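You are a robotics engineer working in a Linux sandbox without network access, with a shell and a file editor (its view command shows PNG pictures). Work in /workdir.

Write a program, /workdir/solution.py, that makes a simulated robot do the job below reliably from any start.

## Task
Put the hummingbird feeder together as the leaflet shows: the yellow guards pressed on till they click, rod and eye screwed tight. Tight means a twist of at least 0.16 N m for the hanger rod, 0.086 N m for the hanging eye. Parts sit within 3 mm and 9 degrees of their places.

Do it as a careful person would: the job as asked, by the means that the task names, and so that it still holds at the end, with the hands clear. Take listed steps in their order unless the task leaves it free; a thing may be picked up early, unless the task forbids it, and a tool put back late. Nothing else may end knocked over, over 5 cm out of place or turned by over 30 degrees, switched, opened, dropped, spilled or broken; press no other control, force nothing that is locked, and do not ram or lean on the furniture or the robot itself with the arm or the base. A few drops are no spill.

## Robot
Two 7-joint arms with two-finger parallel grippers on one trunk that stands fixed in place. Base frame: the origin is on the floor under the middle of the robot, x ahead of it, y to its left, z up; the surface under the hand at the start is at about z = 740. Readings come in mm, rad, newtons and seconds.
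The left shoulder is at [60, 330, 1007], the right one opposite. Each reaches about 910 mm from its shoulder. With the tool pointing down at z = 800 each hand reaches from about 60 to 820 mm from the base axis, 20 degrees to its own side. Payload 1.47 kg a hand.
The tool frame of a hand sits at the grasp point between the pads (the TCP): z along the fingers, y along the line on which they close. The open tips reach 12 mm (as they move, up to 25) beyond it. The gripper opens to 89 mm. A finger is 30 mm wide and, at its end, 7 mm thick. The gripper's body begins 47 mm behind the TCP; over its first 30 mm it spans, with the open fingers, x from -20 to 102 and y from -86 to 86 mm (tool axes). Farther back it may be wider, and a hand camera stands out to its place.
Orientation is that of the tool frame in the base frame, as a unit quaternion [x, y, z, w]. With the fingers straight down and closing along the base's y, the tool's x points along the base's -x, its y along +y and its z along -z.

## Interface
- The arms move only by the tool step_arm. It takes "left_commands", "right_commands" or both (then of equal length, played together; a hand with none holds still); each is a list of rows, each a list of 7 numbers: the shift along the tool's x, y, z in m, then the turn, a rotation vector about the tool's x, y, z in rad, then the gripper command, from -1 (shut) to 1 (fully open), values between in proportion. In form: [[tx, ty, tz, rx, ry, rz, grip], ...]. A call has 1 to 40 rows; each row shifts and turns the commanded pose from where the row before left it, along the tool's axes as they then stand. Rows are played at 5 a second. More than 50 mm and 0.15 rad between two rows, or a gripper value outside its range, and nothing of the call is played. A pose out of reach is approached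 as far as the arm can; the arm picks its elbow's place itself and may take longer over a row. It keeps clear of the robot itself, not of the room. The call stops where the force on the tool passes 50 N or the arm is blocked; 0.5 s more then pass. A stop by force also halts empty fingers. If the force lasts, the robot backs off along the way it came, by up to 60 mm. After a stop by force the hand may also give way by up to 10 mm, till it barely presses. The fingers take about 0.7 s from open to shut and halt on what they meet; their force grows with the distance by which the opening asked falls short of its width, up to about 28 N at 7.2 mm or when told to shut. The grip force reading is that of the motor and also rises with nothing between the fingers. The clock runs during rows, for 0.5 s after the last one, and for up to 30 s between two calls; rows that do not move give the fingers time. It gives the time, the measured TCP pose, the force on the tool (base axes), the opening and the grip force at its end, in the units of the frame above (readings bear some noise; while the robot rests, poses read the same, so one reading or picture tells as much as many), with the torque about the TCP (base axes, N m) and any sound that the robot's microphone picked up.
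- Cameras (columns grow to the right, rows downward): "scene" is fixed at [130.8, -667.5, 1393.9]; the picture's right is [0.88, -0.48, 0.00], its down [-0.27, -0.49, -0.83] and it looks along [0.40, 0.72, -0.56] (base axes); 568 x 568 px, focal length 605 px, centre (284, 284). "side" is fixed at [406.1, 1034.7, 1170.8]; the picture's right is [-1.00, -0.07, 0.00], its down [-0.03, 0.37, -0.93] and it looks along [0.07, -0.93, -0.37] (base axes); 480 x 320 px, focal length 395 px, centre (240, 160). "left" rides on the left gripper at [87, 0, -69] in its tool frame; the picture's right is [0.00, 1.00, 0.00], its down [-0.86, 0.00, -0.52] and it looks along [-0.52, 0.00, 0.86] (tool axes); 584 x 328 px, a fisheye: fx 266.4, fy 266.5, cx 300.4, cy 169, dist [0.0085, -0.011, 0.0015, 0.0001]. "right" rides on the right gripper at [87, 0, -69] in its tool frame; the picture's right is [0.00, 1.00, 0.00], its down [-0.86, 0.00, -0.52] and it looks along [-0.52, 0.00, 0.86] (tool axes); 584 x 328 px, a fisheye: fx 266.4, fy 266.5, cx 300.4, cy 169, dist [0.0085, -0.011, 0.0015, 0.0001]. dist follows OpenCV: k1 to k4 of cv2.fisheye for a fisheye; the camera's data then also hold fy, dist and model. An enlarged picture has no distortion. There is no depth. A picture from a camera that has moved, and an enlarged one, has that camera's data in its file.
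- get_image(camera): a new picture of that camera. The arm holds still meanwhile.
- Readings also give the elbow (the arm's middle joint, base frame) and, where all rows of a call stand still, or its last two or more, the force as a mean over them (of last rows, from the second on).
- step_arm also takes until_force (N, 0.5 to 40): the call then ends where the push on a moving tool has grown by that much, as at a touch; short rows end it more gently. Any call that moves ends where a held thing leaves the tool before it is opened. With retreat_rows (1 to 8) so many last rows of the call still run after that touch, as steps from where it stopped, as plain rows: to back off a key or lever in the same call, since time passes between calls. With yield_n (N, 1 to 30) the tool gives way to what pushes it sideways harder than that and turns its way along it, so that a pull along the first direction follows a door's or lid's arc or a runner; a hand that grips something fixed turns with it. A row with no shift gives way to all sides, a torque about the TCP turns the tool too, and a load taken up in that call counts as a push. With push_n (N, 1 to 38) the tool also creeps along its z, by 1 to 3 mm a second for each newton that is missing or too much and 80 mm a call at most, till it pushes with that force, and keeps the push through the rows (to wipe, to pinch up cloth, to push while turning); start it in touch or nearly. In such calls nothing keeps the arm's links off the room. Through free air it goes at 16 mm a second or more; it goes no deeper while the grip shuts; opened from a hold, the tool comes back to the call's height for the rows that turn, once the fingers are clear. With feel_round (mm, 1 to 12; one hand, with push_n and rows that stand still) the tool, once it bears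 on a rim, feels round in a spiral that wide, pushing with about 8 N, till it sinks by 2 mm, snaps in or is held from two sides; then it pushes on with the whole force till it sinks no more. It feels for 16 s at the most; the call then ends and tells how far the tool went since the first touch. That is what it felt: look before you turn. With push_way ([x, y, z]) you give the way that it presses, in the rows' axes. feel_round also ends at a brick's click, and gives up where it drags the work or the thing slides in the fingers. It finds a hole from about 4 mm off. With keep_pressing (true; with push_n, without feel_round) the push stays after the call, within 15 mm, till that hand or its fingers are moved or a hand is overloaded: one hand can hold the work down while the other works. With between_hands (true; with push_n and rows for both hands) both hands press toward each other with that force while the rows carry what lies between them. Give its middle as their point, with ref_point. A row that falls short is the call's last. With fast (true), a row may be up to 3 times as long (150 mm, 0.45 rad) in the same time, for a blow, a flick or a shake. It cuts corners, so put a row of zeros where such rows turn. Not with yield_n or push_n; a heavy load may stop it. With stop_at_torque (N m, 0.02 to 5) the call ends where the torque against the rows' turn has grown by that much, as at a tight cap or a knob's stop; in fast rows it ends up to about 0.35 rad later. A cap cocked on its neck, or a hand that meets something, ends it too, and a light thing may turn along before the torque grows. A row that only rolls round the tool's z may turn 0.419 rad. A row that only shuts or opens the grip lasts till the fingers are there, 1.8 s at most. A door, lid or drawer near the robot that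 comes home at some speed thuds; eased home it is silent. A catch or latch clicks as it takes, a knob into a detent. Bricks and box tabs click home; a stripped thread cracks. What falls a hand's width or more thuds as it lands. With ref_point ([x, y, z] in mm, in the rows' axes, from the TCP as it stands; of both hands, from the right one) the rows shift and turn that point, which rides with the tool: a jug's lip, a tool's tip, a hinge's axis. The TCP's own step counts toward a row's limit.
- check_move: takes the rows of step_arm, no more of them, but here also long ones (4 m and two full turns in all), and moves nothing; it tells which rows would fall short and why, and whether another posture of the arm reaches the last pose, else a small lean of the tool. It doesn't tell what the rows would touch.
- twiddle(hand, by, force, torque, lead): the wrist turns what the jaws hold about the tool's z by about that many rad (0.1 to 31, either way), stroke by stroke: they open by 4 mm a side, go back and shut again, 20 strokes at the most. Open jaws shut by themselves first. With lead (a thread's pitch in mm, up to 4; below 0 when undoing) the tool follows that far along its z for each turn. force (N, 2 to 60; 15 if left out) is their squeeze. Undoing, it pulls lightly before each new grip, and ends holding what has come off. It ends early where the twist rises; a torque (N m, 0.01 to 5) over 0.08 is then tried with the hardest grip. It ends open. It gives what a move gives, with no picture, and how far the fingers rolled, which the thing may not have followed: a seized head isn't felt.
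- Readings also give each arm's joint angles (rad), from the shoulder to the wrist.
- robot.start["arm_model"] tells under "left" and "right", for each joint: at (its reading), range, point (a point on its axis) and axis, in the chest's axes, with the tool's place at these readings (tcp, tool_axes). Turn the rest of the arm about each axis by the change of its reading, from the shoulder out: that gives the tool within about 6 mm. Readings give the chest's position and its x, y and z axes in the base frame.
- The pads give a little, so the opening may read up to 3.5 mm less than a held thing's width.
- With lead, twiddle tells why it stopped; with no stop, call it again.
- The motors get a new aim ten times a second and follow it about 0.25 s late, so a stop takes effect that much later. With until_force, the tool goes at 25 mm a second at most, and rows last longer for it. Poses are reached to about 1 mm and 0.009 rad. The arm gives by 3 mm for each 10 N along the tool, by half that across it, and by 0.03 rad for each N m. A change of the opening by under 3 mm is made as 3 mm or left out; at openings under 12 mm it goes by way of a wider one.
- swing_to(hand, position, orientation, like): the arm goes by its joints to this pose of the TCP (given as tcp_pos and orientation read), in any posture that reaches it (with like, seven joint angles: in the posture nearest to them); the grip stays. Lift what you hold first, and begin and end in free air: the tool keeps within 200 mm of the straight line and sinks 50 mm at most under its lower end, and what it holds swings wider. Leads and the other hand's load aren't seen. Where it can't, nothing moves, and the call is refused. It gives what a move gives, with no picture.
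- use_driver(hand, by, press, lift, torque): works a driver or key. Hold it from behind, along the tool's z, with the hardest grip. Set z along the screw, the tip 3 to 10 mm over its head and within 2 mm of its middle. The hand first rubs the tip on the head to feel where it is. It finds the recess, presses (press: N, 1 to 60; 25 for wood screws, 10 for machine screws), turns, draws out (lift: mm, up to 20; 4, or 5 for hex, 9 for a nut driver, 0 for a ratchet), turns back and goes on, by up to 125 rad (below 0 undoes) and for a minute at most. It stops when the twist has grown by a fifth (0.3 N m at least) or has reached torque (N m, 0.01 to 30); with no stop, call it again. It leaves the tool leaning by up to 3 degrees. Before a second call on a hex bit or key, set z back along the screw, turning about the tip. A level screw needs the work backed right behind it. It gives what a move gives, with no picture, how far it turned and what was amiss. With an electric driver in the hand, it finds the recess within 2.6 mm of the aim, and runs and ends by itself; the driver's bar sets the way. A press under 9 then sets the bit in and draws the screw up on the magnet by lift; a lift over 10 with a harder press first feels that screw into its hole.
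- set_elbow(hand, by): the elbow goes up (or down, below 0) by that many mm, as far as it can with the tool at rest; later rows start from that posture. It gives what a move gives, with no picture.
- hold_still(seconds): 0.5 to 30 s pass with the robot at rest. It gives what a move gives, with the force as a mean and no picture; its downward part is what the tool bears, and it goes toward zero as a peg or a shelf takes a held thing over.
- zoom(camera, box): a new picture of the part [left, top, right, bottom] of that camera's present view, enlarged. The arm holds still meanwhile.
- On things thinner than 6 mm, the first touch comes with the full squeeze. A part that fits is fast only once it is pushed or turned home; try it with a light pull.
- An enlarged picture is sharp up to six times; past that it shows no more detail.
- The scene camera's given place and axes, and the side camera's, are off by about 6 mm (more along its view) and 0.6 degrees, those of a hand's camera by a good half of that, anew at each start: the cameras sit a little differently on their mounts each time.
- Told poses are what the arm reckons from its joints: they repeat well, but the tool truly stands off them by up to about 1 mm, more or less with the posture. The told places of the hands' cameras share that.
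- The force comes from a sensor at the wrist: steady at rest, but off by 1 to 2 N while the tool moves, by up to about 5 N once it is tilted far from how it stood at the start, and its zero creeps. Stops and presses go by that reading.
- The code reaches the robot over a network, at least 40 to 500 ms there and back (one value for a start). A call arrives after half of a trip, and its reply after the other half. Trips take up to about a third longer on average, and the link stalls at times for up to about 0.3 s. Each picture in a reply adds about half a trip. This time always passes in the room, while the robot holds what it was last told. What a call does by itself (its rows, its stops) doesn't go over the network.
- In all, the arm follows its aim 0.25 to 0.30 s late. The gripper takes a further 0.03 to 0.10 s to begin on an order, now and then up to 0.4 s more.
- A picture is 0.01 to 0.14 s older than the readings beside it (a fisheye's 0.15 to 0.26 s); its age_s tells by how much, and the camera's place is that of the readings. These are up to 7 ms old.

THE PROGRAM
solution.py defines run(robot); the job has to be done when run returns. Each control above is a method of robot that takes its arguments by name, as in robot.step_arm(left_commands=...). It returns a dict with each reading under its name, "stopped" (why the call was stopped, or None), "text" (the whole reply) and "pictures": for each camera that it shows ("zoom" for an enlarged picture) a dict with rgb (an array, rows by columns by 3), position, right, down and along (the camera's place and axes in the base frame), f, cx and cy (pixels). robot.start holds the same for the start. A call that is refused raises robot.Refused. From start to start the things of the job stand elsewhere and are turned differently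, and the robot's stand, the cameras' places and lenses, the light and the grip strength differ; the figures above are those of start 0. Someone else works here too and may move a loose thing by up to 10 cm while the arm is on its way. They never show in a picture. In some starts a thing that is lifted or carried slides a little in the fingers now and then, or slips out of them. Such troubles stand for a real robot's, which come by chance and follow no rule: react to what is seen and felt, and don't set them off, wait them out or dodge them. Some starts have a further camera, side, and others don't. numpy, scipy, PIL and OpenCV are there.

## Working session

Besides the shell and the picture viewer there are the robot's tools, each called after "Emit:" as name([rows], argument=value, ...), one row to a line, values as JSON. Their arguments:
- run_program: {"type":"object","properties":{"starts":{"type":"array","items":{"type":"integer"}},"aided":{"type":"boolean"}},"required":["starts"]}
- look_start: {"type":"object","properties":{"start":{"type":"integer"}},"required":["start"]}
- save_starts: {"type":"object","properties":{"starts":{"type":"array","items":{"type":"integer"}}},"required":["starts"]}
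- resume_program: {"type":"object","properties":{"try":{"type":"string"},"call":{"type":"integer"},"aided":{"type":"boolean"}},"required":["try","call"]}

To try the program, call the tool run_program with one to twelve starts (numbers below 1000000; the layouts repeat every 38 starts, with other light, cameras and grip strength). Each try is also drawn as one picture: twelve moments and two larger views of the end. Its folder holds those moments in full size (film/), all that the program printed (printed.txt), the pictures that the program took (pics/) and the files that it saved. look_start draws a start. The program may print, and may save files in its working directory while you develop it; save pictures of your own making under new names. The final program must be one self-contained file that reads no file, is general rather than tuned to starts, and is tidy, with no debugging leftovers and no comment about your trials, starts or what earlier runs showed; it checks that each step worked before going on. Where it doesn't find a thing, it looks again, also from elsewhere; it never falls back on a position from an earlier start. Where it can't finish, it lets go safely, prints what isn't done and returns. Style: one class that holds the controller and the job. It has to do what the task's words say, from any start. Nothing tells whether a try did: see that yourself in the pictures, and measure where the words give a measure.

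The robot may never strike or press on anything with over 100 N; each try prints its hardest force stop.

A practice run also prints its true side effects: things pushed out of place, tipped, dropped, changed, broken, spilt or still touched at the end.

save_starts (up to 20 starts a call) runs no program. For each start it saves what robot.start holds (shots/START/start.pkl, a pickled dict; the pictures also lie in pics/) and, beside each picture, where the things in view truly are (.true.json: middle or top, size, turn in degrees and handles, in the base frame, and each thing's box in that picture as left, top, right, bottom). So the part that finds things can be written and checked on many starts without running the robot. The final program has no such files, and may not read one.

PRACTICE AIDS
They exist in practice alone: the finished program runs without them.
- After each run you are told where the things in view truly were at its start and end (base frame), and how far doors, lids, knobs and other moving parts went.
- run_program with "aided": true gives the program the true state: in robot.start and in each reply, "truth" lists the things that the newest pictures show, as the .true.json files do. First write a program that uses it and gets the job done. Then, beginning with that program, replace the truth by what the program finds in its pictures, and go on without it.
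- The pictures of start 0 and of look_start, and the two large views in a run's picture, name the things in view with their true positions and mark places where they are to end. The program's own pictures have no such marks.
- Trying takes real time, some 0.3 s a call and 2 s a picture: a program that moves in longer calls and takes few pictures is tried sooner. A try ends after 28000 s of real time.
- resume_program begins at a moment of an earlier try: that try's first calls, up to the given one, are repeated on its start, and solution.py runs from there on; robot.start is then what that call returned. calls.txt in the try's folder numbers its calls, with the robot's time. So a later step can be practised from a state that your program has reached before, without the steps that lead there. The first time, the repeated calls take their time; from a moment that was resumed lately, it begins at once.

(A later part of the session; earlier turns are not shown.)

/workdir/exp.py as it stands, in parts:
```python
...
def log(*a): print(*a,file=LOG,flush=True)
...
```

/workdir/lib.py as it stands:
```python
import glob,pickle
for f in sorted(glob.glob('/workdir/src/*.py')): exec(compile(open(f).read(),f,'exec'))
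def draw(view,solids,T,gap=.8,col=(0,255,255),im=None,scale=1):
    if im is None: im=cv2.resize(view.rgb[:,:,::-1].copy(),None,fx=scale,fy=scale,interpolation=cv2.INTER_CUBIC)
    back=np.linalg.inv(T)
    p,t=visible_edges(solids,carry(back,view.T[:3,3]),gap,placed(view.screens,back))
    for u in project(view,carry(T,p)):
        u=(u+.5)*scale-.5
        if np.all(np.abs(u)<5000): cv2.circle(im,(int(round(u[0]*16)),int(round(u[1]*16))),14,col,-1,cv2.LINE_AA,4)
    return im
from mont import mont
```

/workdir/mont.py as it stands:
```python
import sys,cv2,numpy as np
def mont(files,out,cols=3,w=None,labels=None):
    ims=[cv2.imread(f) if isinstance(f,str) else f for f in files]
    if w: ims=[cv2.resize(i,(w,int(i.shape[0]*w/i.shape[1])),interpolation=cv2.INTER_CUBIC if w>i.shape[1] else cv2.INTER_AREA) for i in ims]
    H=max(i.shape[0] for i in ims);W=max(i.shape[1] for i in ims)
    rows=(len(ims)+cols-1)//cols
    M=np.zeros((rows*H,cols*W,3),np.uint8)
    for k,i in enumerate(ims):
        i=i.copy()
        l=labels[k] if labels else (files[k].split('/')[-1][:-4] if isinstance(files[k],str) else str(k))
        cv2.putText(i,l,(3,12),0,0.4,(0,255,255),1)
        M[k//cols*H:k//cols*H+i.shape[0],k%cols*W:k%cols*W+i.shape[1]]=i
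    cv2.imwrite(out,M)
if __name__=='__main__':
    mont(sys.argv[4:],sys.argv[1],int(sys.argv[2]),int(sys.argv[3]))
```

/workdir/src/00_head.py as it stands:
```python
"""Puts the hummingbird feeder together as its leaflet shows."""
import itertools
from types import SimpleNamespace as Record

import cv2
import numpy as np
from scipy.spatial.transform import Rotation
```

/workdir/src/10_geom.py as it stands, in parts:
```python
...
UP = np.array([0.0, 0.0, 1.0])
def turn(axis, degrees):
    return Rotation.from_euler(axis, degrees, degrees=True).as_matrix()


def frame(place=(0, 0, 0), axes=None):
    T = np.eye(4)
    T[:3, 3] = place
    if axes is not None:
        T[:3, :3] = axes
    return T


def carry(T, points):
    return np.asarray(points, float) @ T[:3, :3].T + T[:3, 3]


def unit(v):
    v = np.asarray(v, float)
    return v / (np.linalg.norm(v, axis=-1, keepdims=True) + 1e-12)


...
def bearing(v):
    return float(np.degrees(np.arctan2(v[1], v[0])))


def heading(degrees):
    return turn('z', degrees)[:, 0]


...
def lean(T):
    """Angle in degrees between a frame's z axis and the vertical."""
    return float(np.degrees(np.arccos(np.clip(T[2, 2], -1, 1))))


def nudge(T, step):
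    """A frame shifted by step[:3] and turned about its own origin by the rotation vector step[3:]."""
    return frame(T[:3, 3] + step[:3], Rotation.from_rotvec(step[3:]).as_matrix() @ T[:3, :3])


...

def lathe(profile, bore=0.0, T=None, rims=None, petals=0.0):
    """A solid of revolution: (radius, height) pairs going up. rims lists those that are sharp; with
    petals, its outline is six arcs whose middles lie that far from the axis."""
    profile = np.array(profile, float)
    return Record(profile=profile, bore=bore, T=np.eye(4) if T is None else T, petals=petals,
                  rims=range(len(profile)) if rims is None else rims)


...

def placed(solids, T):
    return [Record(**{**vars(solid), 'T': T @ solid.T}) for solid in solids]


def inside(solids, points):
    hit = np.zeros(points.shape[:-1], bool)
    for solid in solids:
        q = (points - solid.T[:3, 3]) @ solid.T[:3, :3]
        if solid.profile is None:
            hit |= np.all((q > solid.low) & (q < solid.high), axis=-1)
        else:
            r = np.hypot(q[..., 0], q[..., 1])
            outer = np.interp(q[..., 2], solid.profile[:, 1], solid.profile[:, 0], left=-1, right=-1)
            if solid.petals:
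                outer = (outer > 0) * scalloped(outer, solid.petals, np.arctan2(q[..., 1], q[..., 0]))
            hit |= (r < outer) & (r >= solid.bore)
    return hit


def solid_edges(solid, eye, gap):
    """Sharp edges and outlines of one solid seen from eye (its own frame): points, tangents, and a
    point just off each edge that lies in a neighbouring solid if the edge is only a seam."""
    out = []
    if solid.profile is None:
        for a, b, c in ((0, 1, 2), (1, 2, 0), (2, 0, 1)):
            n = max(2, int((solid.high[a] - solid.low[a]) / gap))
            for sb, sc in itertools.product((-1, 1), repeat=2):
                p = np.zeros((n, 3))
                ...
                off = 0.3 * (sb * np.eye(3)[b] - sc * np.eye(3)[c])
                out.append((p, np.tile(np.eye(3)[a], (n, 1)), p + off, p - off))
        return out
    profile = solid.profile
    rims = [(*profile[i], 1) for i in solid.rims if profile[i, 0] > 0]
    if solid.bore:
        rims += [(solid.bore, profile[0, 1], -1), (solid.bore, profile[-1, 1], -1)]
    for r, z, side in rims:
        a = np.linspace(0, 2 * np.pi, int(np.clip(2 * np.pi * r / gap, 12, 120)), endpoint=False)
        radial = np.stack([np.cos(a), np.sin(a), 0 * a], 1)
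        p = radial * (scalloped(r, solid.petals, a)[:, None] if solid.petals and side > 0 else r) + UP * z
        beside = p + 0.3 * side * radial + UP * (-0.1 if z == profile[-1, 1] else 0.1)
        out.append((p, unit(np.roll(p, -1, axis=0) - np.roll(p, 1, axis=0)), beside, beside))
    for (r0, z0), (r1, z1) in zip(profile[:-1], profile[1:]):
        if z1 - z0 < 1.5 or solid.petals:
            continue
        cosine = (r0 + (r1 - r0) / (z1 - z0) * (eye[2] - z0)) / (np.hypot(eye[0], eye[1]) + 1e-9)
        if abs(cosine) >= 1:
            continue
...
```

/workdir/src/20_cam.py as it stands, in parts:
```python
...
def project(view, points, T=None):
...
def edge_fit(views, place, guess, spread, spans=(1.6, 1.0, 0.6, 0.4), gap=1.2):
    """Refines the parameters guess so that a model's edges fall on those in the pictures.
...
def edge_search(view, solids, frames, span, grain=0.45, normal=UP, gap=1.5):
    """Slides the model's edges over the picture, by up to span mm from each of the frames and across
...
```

View /workdir/v/a.png

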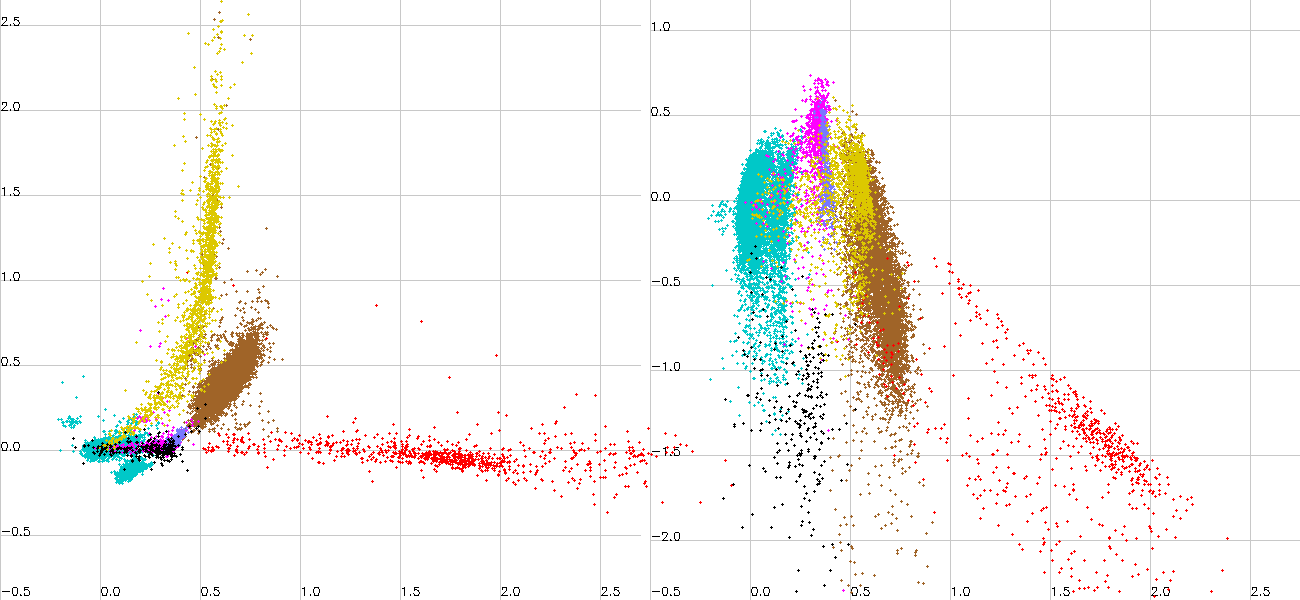

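```bash
cd /workdir; cp -r src src_old; python3 - <<'E'
s=open('src/10_geom.py').read()
a=s.index('def lathe'); b=s.index('def placed')
s=s[:a]+'''def lathe(profile, colour=None, bore=0.0, T=np.eye(4), rims=None, petals=0.0):
    """A solid of revolution: (radius, height) pairs going up. rims lists those that are sharp; with
    petals, its outline is six arcs whose middles lie that far from the axis."""
    return Record(form='lathe', colour=colour, profile=np.array(profile, float), bore=bore, T=T, petals=petals,
                  rims=range(len(profile)) if rims is None else rims)


def block(low, high, colour=None, T=np.eye(4)):
    return Record(form='block', colour=colour, low=np.array(low, float), high=np.array(high, float), T=T)


def ring(radius, wire, colour, T):
    return Record(form='ring', colour=colour, radius=radius, wire=wire, T=T)


def spokes(count):
    a = np.linspace(0, 2 * np.pi, count, endpoint=False)
    return a, np.stack([np.cos(a), np.sin(a), 0 * a], 1)


def scalloped(radius, petals, angle):
    off = (angle + np.pi / 6) % (np.pi / 3) - np.pi / 6
    return petals * np.cos(off) + np.sqrt(np.maximum((radius - petals) ** 2 - (petals * np.sin(off)) ** 2, 0))


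'''+s[b:]
s=s.replace('''        if solid.profile is None:
            hit |= np.all((q > solid.low) & (q < solid.high), axis=-1)
        else:
            r = np.hypot(q[..., 0], q[..., 1])
''','''        r = np.hypot(q[..., 0], q[..., 1])
        if solid.form == 'block':
            hit |= np.all((q > solid.low) & (q < solid.high), axis=-1)
        elif solid.form == 'ring':
            hit |= np.hypot(r - solid.radius, q[..., 2]) < 0.9 * solid.wire
        else:
''')
s=s.replace('''def solid_edges(solid, eye, gap):''','''def skin(solid):
    """Points spread over a solid's surface."""
    if solid.form == 'block':
        ticks = [np.linspace(a, b, 2 + int((b - a) / 6)) for a, b in zip(solid.low, solid.high)]
        return carry(solid.T, list(itertools.product(*ticks)))
    a, radial = spokes(36)
    if solid.form == 'ring':
        levels = [(solid.radius + solid.wire * x, solid.wire * z) for x, z, _ in spokes(4)[1]]
    else:
        levels = np.vstack([np.linspace(p, q, 2 + int((q[1] - p[1]) / 6))
                            for p, q in zip(solid.profile[:-1], solid.profile[1:])])
    petals = getattr(solid, 'petals', 0)
    return carry(solid.T, np.vstack([radial * (scalloped(r, petals, a)[:, None] if petals else r) + UP * z
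                                     for r, z in levels]))


def solid_edges(solid, eye, gap):''')
s=s.replace('''    if solid.profile is None:
        for a, b, c in''','''    if solid.form == 'ring':
        _, radial = spokes(int(2 * np.pi * solid.radius / gap))
        along = np.cross(UP, radial)
        across = solid.wire * unit(np.cross(along, eye - solid.radius * radial))
        return [(p, along, p, p) for p in (solid.radius * radial + across, solid.radius * radial - across)]
    if solid.form == 'block':
        for a, b, c in''')
s=s.replace('''        a = np.linspace(0, 2 * np.pi, int(np.clip(2 * np.pi * r / gap, 12, 120)), endpoint=False)
        radial = np.stack([np.cos(a), np.sin(a), 0 * a], 1)
''','''        a, radial = spokes(int(np.clip(2 * np.pi * r / gap, 12, 120)))
''')
open('src/10_geom.py','w').write(s)
E
cat > src/15_parts.py <<'E'
# ---------------------------------------------------------------- the parts
# Each part's frame lies in the middle of its underside, z up its hole; a perch's arm runs along x,
# and the eye's ring faces along y. Lengths are in mm.

PORT_RADIUS, POST_RADIUS = 47.0, 78.0       # where the cover's round and square pegs stand
PLATE, HUB_TOP, PORT_TOP, POST_TOP = 4.0, 20.0, 24.0, 18.5
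RIM, STUD_TOP = 35.7, 68.0
FLOWER_TOP, GUARD_TOP, MOAT_TOP, COLLAR_TOP, ROD_TOP = 10.0, 14.0, 24.0, 96.0, 129.0
MAT_THICKNESS = 6.0
QUARTERS = [frame(axes=turn('z', 90 * k)) for k in range(4)]

UPRIGHT, LYING, UPSET = np.eye(3), turn('y', 90) @ turn('z', 90), turn('x', 180)


def kind_of_part(count, solids, beads, handles, rests):
    """solids is its look; beads are the cylinders (x, y, bottom, top, radius) that it takes up;
    handles are (width, bottom, top, degrees between grips) of the stretches that can be gripped;
    rests are (attitude, degrees after which its look repeats, step) of the ways that it can lie."""
    skins = [skin(solid) for solid in solids]
    points = np.vstack(skins)
    return Record(count=count, solids=solids, skins=skins, points=points, colour=solids[0].colour,
                  middle=(points.min(axis=0) + points.max(axis=0)) / 2, beads=np.array(beads, float),
                  size=np.linalg.norm(np.ptp(points, axis=0)) / 2, handles=handles, rests=rests)


KINDS = {
    'basin': kind_of_part(
        1, [lathe([(82, RIM - 1), (82, RIM - 0.7)], 'white', bore=80.3, rims=[1]),
            lathe([(9, 3), (7, 35)], 'white'),
            lathe([(3.9, 35), (3.9, STUD_TOP - 1.6), (2.85, STUD_TOP)], 'yellow', rims=[2])],
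        [(0, 0, 0, RIM, 82), (0, 0, RIM, STUD_TOP, 7)],
        [(7.8, 40, 66, 15)], [(UPRIGHT, 1, 1)]),
    'cover': kind_of_part(
        1, [lathe([(92, 0.6), (92, PLATE - 0.6)], 'red'), lathe([(14, PLATE), (14, HUB_TOP)], 'red', bore=4.5)]
        + [lathe([(3.9, PLATE), (3.9, PORT_TOP - 2), (3.25, PORT_TOP)], 'red', rims=[2],
                 T=T @ frame([PORT_RADIUS, 0, 0])) for T in QUARTERS]
        + [block([POST_RADIUS - 2.75, -2.75, PLATE], [POST_RADIUS + 2.75, 2.75, POST_TOP], 'red', T)
           for T in QUARTERS],
        [(0, 0, 0, PLATE, 92), (0, 0, PLATE, HUB_TOP, 14)]
        + [(*r * T[:2, 0], PLATE, top, 4) for T in QUARTERS
           for r, top in ((PORT_RADIUS, PORT_TOP), (POST_RADIUS, POST_TOP))],
        [(28, 7, HUB_TOP, 15)], [(UPRIGHT, 90, 5)]),
    'flower': kind_of_part(
        4, [lathe([(18, 0.4), (18, 7.4), (16.1, 9.4)], 'white', bore=4.45, petals=8)],
        [(0, 0, 0, FLOWER_TOP, 18)],
        [(34, 1.5, 8, 60)], [(UPRIGHT, 60, 12), (UPSET, 60, 12), (LYING, 360, 15)]),
    'guard': kind_of_part(
        4, [lathe([(8.47, 0), (8.47, 11.5), (5.95, GUARD_TOP)], 'yellow'),
            lathe([(1.7, 14.1), (1.7, 14.11)], rims=[1]), lathe([(4.2, -0.11), (4.2, -0.1)], rims=[0])],
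        [(0, 0, 0, GUARD_TOP, 8.5)],
        [(17, 2.5, 11.5, 15)], [(UPRIGHT, 1, 1), (UPSET, 1, 1), (LYING, 360, 15)]),
    'perch': kind_of_part(
        4, [block([-7.15, -7.15, 0], [7.15, 7.15, 14.4], 'black'), block([-3.25, -3.25, 14.5], [3.25, 3.25, 14.51]),
            block([6, -2.7, 0], [30.5, 2.7, 4.2], 'black'),
            lathe([(1, -22), (2.45, -20), (2.45, 20), (1, 22)], 'black', rims=[],
                  T=frame([31.3, 0, 2.45], turn('x', 90)))],
        [(0, 0, 0, 14.4, 9.5), (13, 0, 0, 5, 4), (22, 0, 0, 5, 4)] + [(31, y, 0, 5, 4) for y in range(-18, 19, 6)],
        [(14.4, 2.5, 14.4, 180), (14.4, 6, 14.4, 90)], [(UPRIGHT, 360, 8)]),
    'rod': kind_of_part(
        1, [lathe([(11.8, 0), (11.8, 20), (4.4, 25)], 'red'), lathe([(4.4, 25), (4.4, COLLAR_TOP - 2.5)], 'yellow'),
            lathe([(8.9, COLLAR_TOP - 2.5), (8.9, COLLAR_TOP)], 'yellow'),
            lathe([(2.95, COLLAR_TOP), (2.95, ROD_TOP - 1.2), (2, ROD_TOP)], 'yellow', rims=[2])],
        [(0, 0, 0, 25, 12), (0, 0, 93, COLLAR_TOP, 9)] + [(0, 0, z, z + 13, 5) for z in range(25, 117, 13)],
        [(6, 99, 128, 15), (23.6, 1, 20, 15)], [(UPRIGHT, 1, 1), (LYING, 360, 5)]),
    'moat': kind_of_part(
        1, [lathe([(25, 0), (25, MOAT_TOP)], 'red', bore=22.4),
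            lathe([(6.55, 0), (6.55, MOAT_TOP)], 'red', bore=3.45, rims=[1]), lathe([(23, 0.1), (23, 2.5)], rims=[])],
        [(0, 0, 0, MOAT_TOP, 25)],
        [(50, 6, MOAT_TOP, 15)], [(UPRIGHT, 1, 1), (UPSET, 1, 1), (LYING, 360, 15)]),
    'eye': kind_of_part(
        1, [lathe([(10.6, 0), (10.6, 16), (4.5, 20)], 'black', rims=[0, 1]),
            lathe([(3.15, -0.11), (3.15, -0.1)], rims=[0]), ring(11, 1.7, 'yellow', frame([0, 0, 29.3], turn('x', 90)))],
        [(0, 0, 0, 18, 10.7), (0, 0, 18, 42, 11)],
        [(3.4, 22, 41, 180), (21, 1, 16, 15)], [(LYING, 360, 10), (UPRIGHT, 180, 15)]),
}


def resting(kind, axes, place, ground):
    """The frame of a part that rests on the ground with these axes, its middle over place."""
    model = KINDS[kind]
    return frame([*(place[:2] - (axes @ model.middle)[:2]), ground - (model.points @ axes[2]).min()], axes)


def middle(part):
    return carry(part.T, KINDS[part.kind].middle)


def columns(kind, T):
    """The upright cylinders (x, y, bottom, top, radius) that hold a part with this frame."""
    x, y, low, high, radius = KINDS[kind].beads.T
    centre, half = carry(T, np.stack([x, y, (low + high) / 2], 1)), (high - low) / 2
    cosine, sine = abs(T[2, 2]), np.hypot(T[0, 2], T[1, 2])
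    rise = half * cosine + radius * sine
    return np.column_stack([centre[:, :2], centre[:, 2] - rise, centre[:, 2] + rise, np.hypot(radius, half * sine)])
E
cat > src/30_find.py <<'E'
# ---------------------------------------------------------------- finding parts

def mat_colour(view):
    """The mat's colour in a picture, or None where it hardly shows."""
    r, g, b = np.moveaxis(view.rgb[::3, ::3].astype(float) + 4, 2, 0)
    teal = (g > 1.15 * r) & (b > 1.05 * r) & (g > 40)
    return np.median(np.stack([r[teal], g[teal], b[teal]]), axis=1) if teal.mean() > 0.05 else None


def colour_masks(view, mat):
    """Which pixels have which colour, judged against the mat's so that the light doesn't matter."""
    r, g, b = np.moveaxis(np.log((cv2.GaussianBlur(view.rgb.astype(np.float32), (0, 0), 0.8) + 4) / mat), 2, 0)
    warmth, yellowness = r - g, g - b
    red = warmth > 0.7 + 0.9 * np.maximum(yellowness, 0)
    yellow = (yellowness > 0.35) & (yellowness > 1.9 * (warmth - 0.25)) & (g > -1.6)
    grey = (warmth > 0.2) & (warmth < 0.47) & (yellowness < 0.16)
    black = (grey & (g < -0.45)) | ((g < -0.9) & (warmth > 0.1) & (warmth < 0.5)) | (g < -1.5)
    return {'red': red, 'yellow': yellow, 'white': grey & (g > -0.35), 'black': black & ~red & ~yellow,
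            'mat': (warmth < 0.2) & (np.abs(yellowness) < 0.2) & (g > -1.3)}


def paint(view, clouds, grow=0):
    """The pixels covered by the convex hulls of these clouds of points."""
    mask = np.zeros(view.rgb.shape[:2], np.uint8)
    for points in clouds:
        pixels = np.clip(project(view, points), -4000, 4000)
        cv2.fillConvexPoly(mask, cv2.convexHull(np.round(pixels * 4).astype(np.int32)), 1, shift=2)
    return (cv2.dilate(mask, np.ones((2 * grow + 1,) * 2, np.uint8)) if grow else mask) > 0


def outline(view, kind, T, colour=None, grow=0):
    """The pixels that a part covers, or only those that it shows in this colour."""
    model = KINDS[kind]
    return paint(view, [carry(T, points) for solid, points in zip(model.solids, model.skins)
                        if colour in (None, solid.colour)], grow)


def overlap(view, masks, kind, T):
    """How well a part's outline and the patch of its colour there agree, from 0 to 1."""
    colour = KINDS[kind].colour
    others = [carry(T, points) for solid, points in zip(KINDS[kind].solids, KINDS[kind].skins)
              if solid.colour not in (colour, None)]
    open_view = ~paint(view, others + [skin(screen) for screen in view.screens])
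    drawn = outline(view, kind, T, colour) & open_view
    _, labels = cv2.connectedComponents((masks[colour] & open_view).astype(np.uint8))
    patch = np.isin(labels, np.unique(labels[drawn])) & (labels > 0)
    return (drawn & patch).sum() / max((drawn | patch).sum(), 1)


def refine(view, solids, frames, span, spread):
    """The frame, near one of frames, at which a model fits a picture best, and how well it does."""
    T = edge_search(view, solids, frames, span)[0][1]
    step, share = edge_fit([view], lambda x, seen: (solids, nudge(T, x), seen.T), np.zeros(6), spread)
    return nudge(T, step), share


def freedom(T, level=True):
    """How far a resting part's place and turn may be off a first guess, in mm and rad."""
    if not level:
        return (2, 2, 3, 0.15, 0.15, 0.15)
    return (2, 2, 0.3, 1e-5, 1e-5, 0.1) if abs(T[2, 2]) > 0.99 else (2, 2, 0.5, 0.02, 0.02, 0.1)


def kinds_for(colour, area):
    """The kinds of part that a patch of this colour and area (mm²) may belong to."""
    if area > 6000:
        return {'white': ['basin'], 'red': ['cover']}.get(colour, [])
    return {'white': ['flower'], 'red': ['moat', 'rod'], 'yellow': ['guard'], 'black': ['perch', 'eye']}[colour]


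def identify(view, masks, kinds, ray, ground, level):
    """The kind, frame and quality of the part that best explains what lies along a ray."""
    best = (None, None, 0.0)
    for kind in kinds:
        model = KINDS[kind]
        body = np.vstack([points for solid, points in zip(model.solids, model.skins) if solid.colour == model.colour])
        body = (body.min(axis=0) + body.max(axis=0)) / 2 if kind != 'basin' else UP * RIM
        for rank, (attitude, period, step) in enumerate(model.rests):
            frames = []
            for yaw in range(0, period, step):
                T = resting(kind, turn('z', yaw) @ attitude, np.zeros(3), ground)
                centre = carry(T, body)
                T[:3, 3] += view.T[:3, 3] + ray * (centre[2] - view.T[2, 3]) / ray[2] - centre
                frames.append(T)
            T, share = refine(view, model.solids, frames, 6 + model.size / 4, freedom(frames[0], level))
            quality = share * overlap(view, masks, kind, T) * (0.85 if rank else 1.0)
            if quality > best[2]:
                best = (kind, T, quality)
    return best
E
cat > src/40_hand.py <<'E'
# ---------------------------------------------------------------- the hands

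HANDS = ('left', 'right')
FULLY_OPEN = 88.8
PAD_HALF, PAD_LENGTH = 15.0, 35.0
TOOL_LENGTH, WRIST_OFFSET, ARM_REACH = 247.0, 76.0, 634.0
ROLL_RANGE = 150.0          # degrees that the hand may turn either way from facing away from its shoulder


def tool_axes(yaw, pitch=0.0):
    """Fingers down, the camera standing out toward yaw; a pitch above 0 raises the camera."""
    return turn('z', yaw) @ np.diag([1.0, -1.0, -1.0]) @ turn('y', pitch)


def lean_and_yaw(T):
    """A tool's axes as the rotation vector that leans it off the vertical, and its yaw before that."""
    axis = np.cross(-UP, T[:3, 2])
    swing = unit(axis) * np.arctan2(np.linalg.norm(axis), -T[2, 2])
    return swing, bearing(Rotation.from_rotvec(-swing).apply(T[:3, 0]))


def raised(T, height):
    return frame(T[:3, 3] + UP * height, T[:3, :3])


def tip_reach(opening):
    """How far the fingertips stand beyond the TCP."""
    return np.sqrt(55.0 ** 2 - (opening / 2 - 9) ** 2) - 29.9


def finger_solids(opening):
    half, tip = opening / 2, tip_reach(opening)
    return [block([-16.5, min(side * (half + a), side * (half + b)), -47],
                  [16.5, max(side * (half + a), side * (half + b)), tip - back])
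            for side in (-1, 1) for a, b, back in ((-0.5, 10, -1.5), (9, 18, 9), (17, 44, 33))]


@functools.lru_cache(None)
def hand_balls(opening):
    """Balls (x, y, z, radius) in the tool's frame that outline the gripper, its camera and the wrist."""
    half, tip = opening / 2, tip_reach(opening)
    balls = [(x, side * (half + out), tip - back, 0) for x in np.linspace(-PAD_HALF, PAD_HALF, 7) for side in (-1, 1)
             for out, back in ((0, 0), (4, 0), (7.5, 0), (9, 11), (16, 17), (17, 33), (30, 40), (41, 50))]
    balls += [(x, y, -57, 10) for x in (-10, 10) for y in np.linspace(-half - 32, half + 32, 9)]
    balls += [(x, y, z, 10) for x in (30, 50, 70, 92) for y in (-25, 0, 25) for z in (-57, -85)]
    balls += [(0, 0, -115, 44), (0, 0, -150, 50), (0, 0, -190, 55), (0, 0, -240, 68)]
    return np.array(balls, float)


def hand_columns(T, opening):
    balls = hand_balls(round(opening))
    centre, radius = carry(T, balls[:, :3]), balls[:, 3]
    return np.column_stack([centre[:, :2], centre[:, 2] - radius, centre[:, 2] + radius, radius])


def gaps(movers, standing):
    """For each pair of a moving and a standing column: the gap sideways, and that from above."""
    sideways = np.hypot(movers[:, None, 0] - standing[:, 0], movers[:, None, 1] - standing[:, 1])
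    return sideways - movers[:, None, 4] - standing[:, 4], movers[:, None, 2] - standing[:, 3]


def clearance(movers, standing):
    return np.maximum(*gaps(movers, standing)).min(initial=100.0)


def jaw_opening(width):
    """The opening with which to come at a thing of this width."""
    return min(FULLY_OPEN, max(width + 12, 20))


def grips(part, ground, pitches):
    """Ways to grip a resting part with the jaws closing level, whatever is around it. hold is the
    tool's frame within the part's; the cost grows with the pitch and with a grip near a pad's edge."""
    model, axis, back = KINDS[part.kind], part.T[:3, 2], np.linalg.inv(part.T)
    points = carry(part.T, model.points)
    standing = abs(axis[2]) > 0.7
    found = []
    for rank, (width, low, high, step) in enumerate(model.handles):
        line = carry(part.T, UP * np.arange(low, high + 0.1, 0.5)[:, None])
        if standing:
            yaws, tips = bearing(part.T[:, 0]) + np.arange(0, 360, step), line[:, 2].min()
        elif step <= 60:
            yaws, tips = bearing(axis) + np.array([0, 180]), line[:, 2].min() - 9
        else:
            continue
        tip, tips = tip_reach(width), max(tips, ground + 1.5)
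        for pitch, shift in itertools.product(pitches, np.arange(-24, 25, 2)):
            for index, yaw in enumerate(yaws):
                axes = tool_axes(yaw, pitch)
                T = frame(line.mean(axis=0) + shift * heading(yaw) - tip * axes[:, 2], axes)
                T[2, 3] += tips - (T[2, 3] + tip * axes[2, 2] - PAD_HALF * abs(axes[2, 0]))
                if index == 0 or step > 60 or not standing:
                    x, _, z = ((line - T[:3, 3]) @ axes).T
                    held = (np.abs(x) < PAD_HALF) & (z < tip) & (z > tip - PAD_LENGTH)
                    sound = held.sum() >= 10 and fits_between_jaws((points - T[:3, 3]) @ axes, width)
                    cost = sound and (rank + abs(pitch) / 12 + abs(x[held].mean()) / 5 + 20 / held.sum())
                if sound:
                    found.append(Record(hold=back @ T, width=width, pitch=pitch, cost=cost))
    return sorted(found, key=lambda grip: grip.cost)


def fits_between_jaws(points, width):
    """Whether a part's points (in the tool's frame) keep out of the closing fingers and the palm."""
    x, y, z = np.abs(points[:, 0]), np.abs(points[:, 1]), points[:, 2]
    behind = tip_reach(width) - z
    outer = jaw_opening(width) / 2 + np.interp(behind, [0, 11, 17, 33, 50], [9, 10, 17, 18, 42])
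    fingers = (x < PAD_HALF + 1.5) & (behind > -1) & (y > width / 2 + 1.0) & (y < outer)
    palm = (z < -41) & (points[:, 0] > -26) & (points[:, 0] < 106) & (y < 60)
    return not (fingers | palm).any()
E
sed -i 's/^import itertools/import functools\nimport itertools/' src/00_head.py
python3 - <<'E'
from lib import *
import time
for kind in KINDS:
    for att,_,_ in KINDS[kind].rests:
        p=Record(kind=kind,T=resting(kind,att,np.array([500,0,0.]),746)); t=time.time()
        g=grips(p,746,(0,-25,20,35,50,65)); 
        print(kind,round(lean(p.T)),len(g),{pt:sum(x.pitch==pt for x in g) for pt in (0,-25,20,35,50,65)},set(x.width for x in g),'%.2fs'%(time.time()-t), np.round(g[0].hold[:3,3],1) if g else '')
E
```

```text
basin 0 2304 {0: 360, -25: 408, 20: 408, 35: 408, 50: 384, 65: 336} {7.8} 0.14s [ 0.   0.  64.9]
cover 0 1608 {0: 360, -25: 264, 20: 312, 35: 216, 50: 192, 65: 264} {28} 0.14s [ 0.   0.  31.9]
flower 0 144 {0: 90, -25: 12, 20: 18, 35: 6, 50: 6, 65: 12} {34} 0.04s [ 0.   0.  26.4]
flower 180 162 {0: 90, -25: 18, 20: 18, 35: 12, 50: 6, 65: 18} {34} 0.04s [  0.    0.  -16.6]
flower 90 117 {0: 24, -25: 20, 20: 26, 35: 16, 50: 13, 65: 18} {34} 0.02s [-0.  15.5  4.8]
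guard 0 1032 {0: 360, -25: 144, 20: 168, 35: 120, 50: 120, 65: 120} {17} 0.14s [ 0.   0.  27.6]
guard 180 1032 {0: 360, -25: 144, 20: 168, 35: 120, 50: 120, 65: 120} {17} 0.14s [  0.    0.  -13.6]
guard 90 116 {0: 30, -25: 18, 20: 22, 35: 14, 50: 14, 65: 18} {17} 0.02s [-0.  18.1  7. ]
perch 0 254 {0: 88, -25: 34, 20: 42, 35: 30, 50: 26, 65: 34} {14.4} 0.05s [ 0.   0.  27.6]
rod 0 2736 {0: 360, -25: 576, 20: 432, 35: 408, 50: 384, 65: 576} {6, 23.6} 0.30s [  0.    0.  123.8]
rod 90 301 {0: 64, -25: 53, 20: 59, 35: 44, 50: 42, 65: 39} {6, 23.6} 0.05s [ -0.   15.8 113.5]
moat 0 2040 {0: 360, -25: 360, 20: 384, 35: 336, 50: 312, 65: 288} {50} 0.15s [ 0.   0.  28.7]
moat 180 1992 {0: 360, -25: 360, 20: 384, 35: 312, 50: 288, 65: 288} {50} 0.14s [ 0.   0.  -0.2]
moat 90 192 {0: 38, -25: 34, 20: 36, 35: 28, 50: 28, 65: 28} {50} 0.02s [-0.  13.7 15. ]
eye 90 103 {0: 18, -25: 18, 20: 17, 35: 18, 50: 17, 65: 15} {21} 0.02s [-0.  16.1  6.5]
eye 0 2028 {0: 390, -25: 368, 20: 392, 35: 296, 50: 268, 65: 314} {3.4, 21} 0.18s [ 0.   0.  46.6]
```

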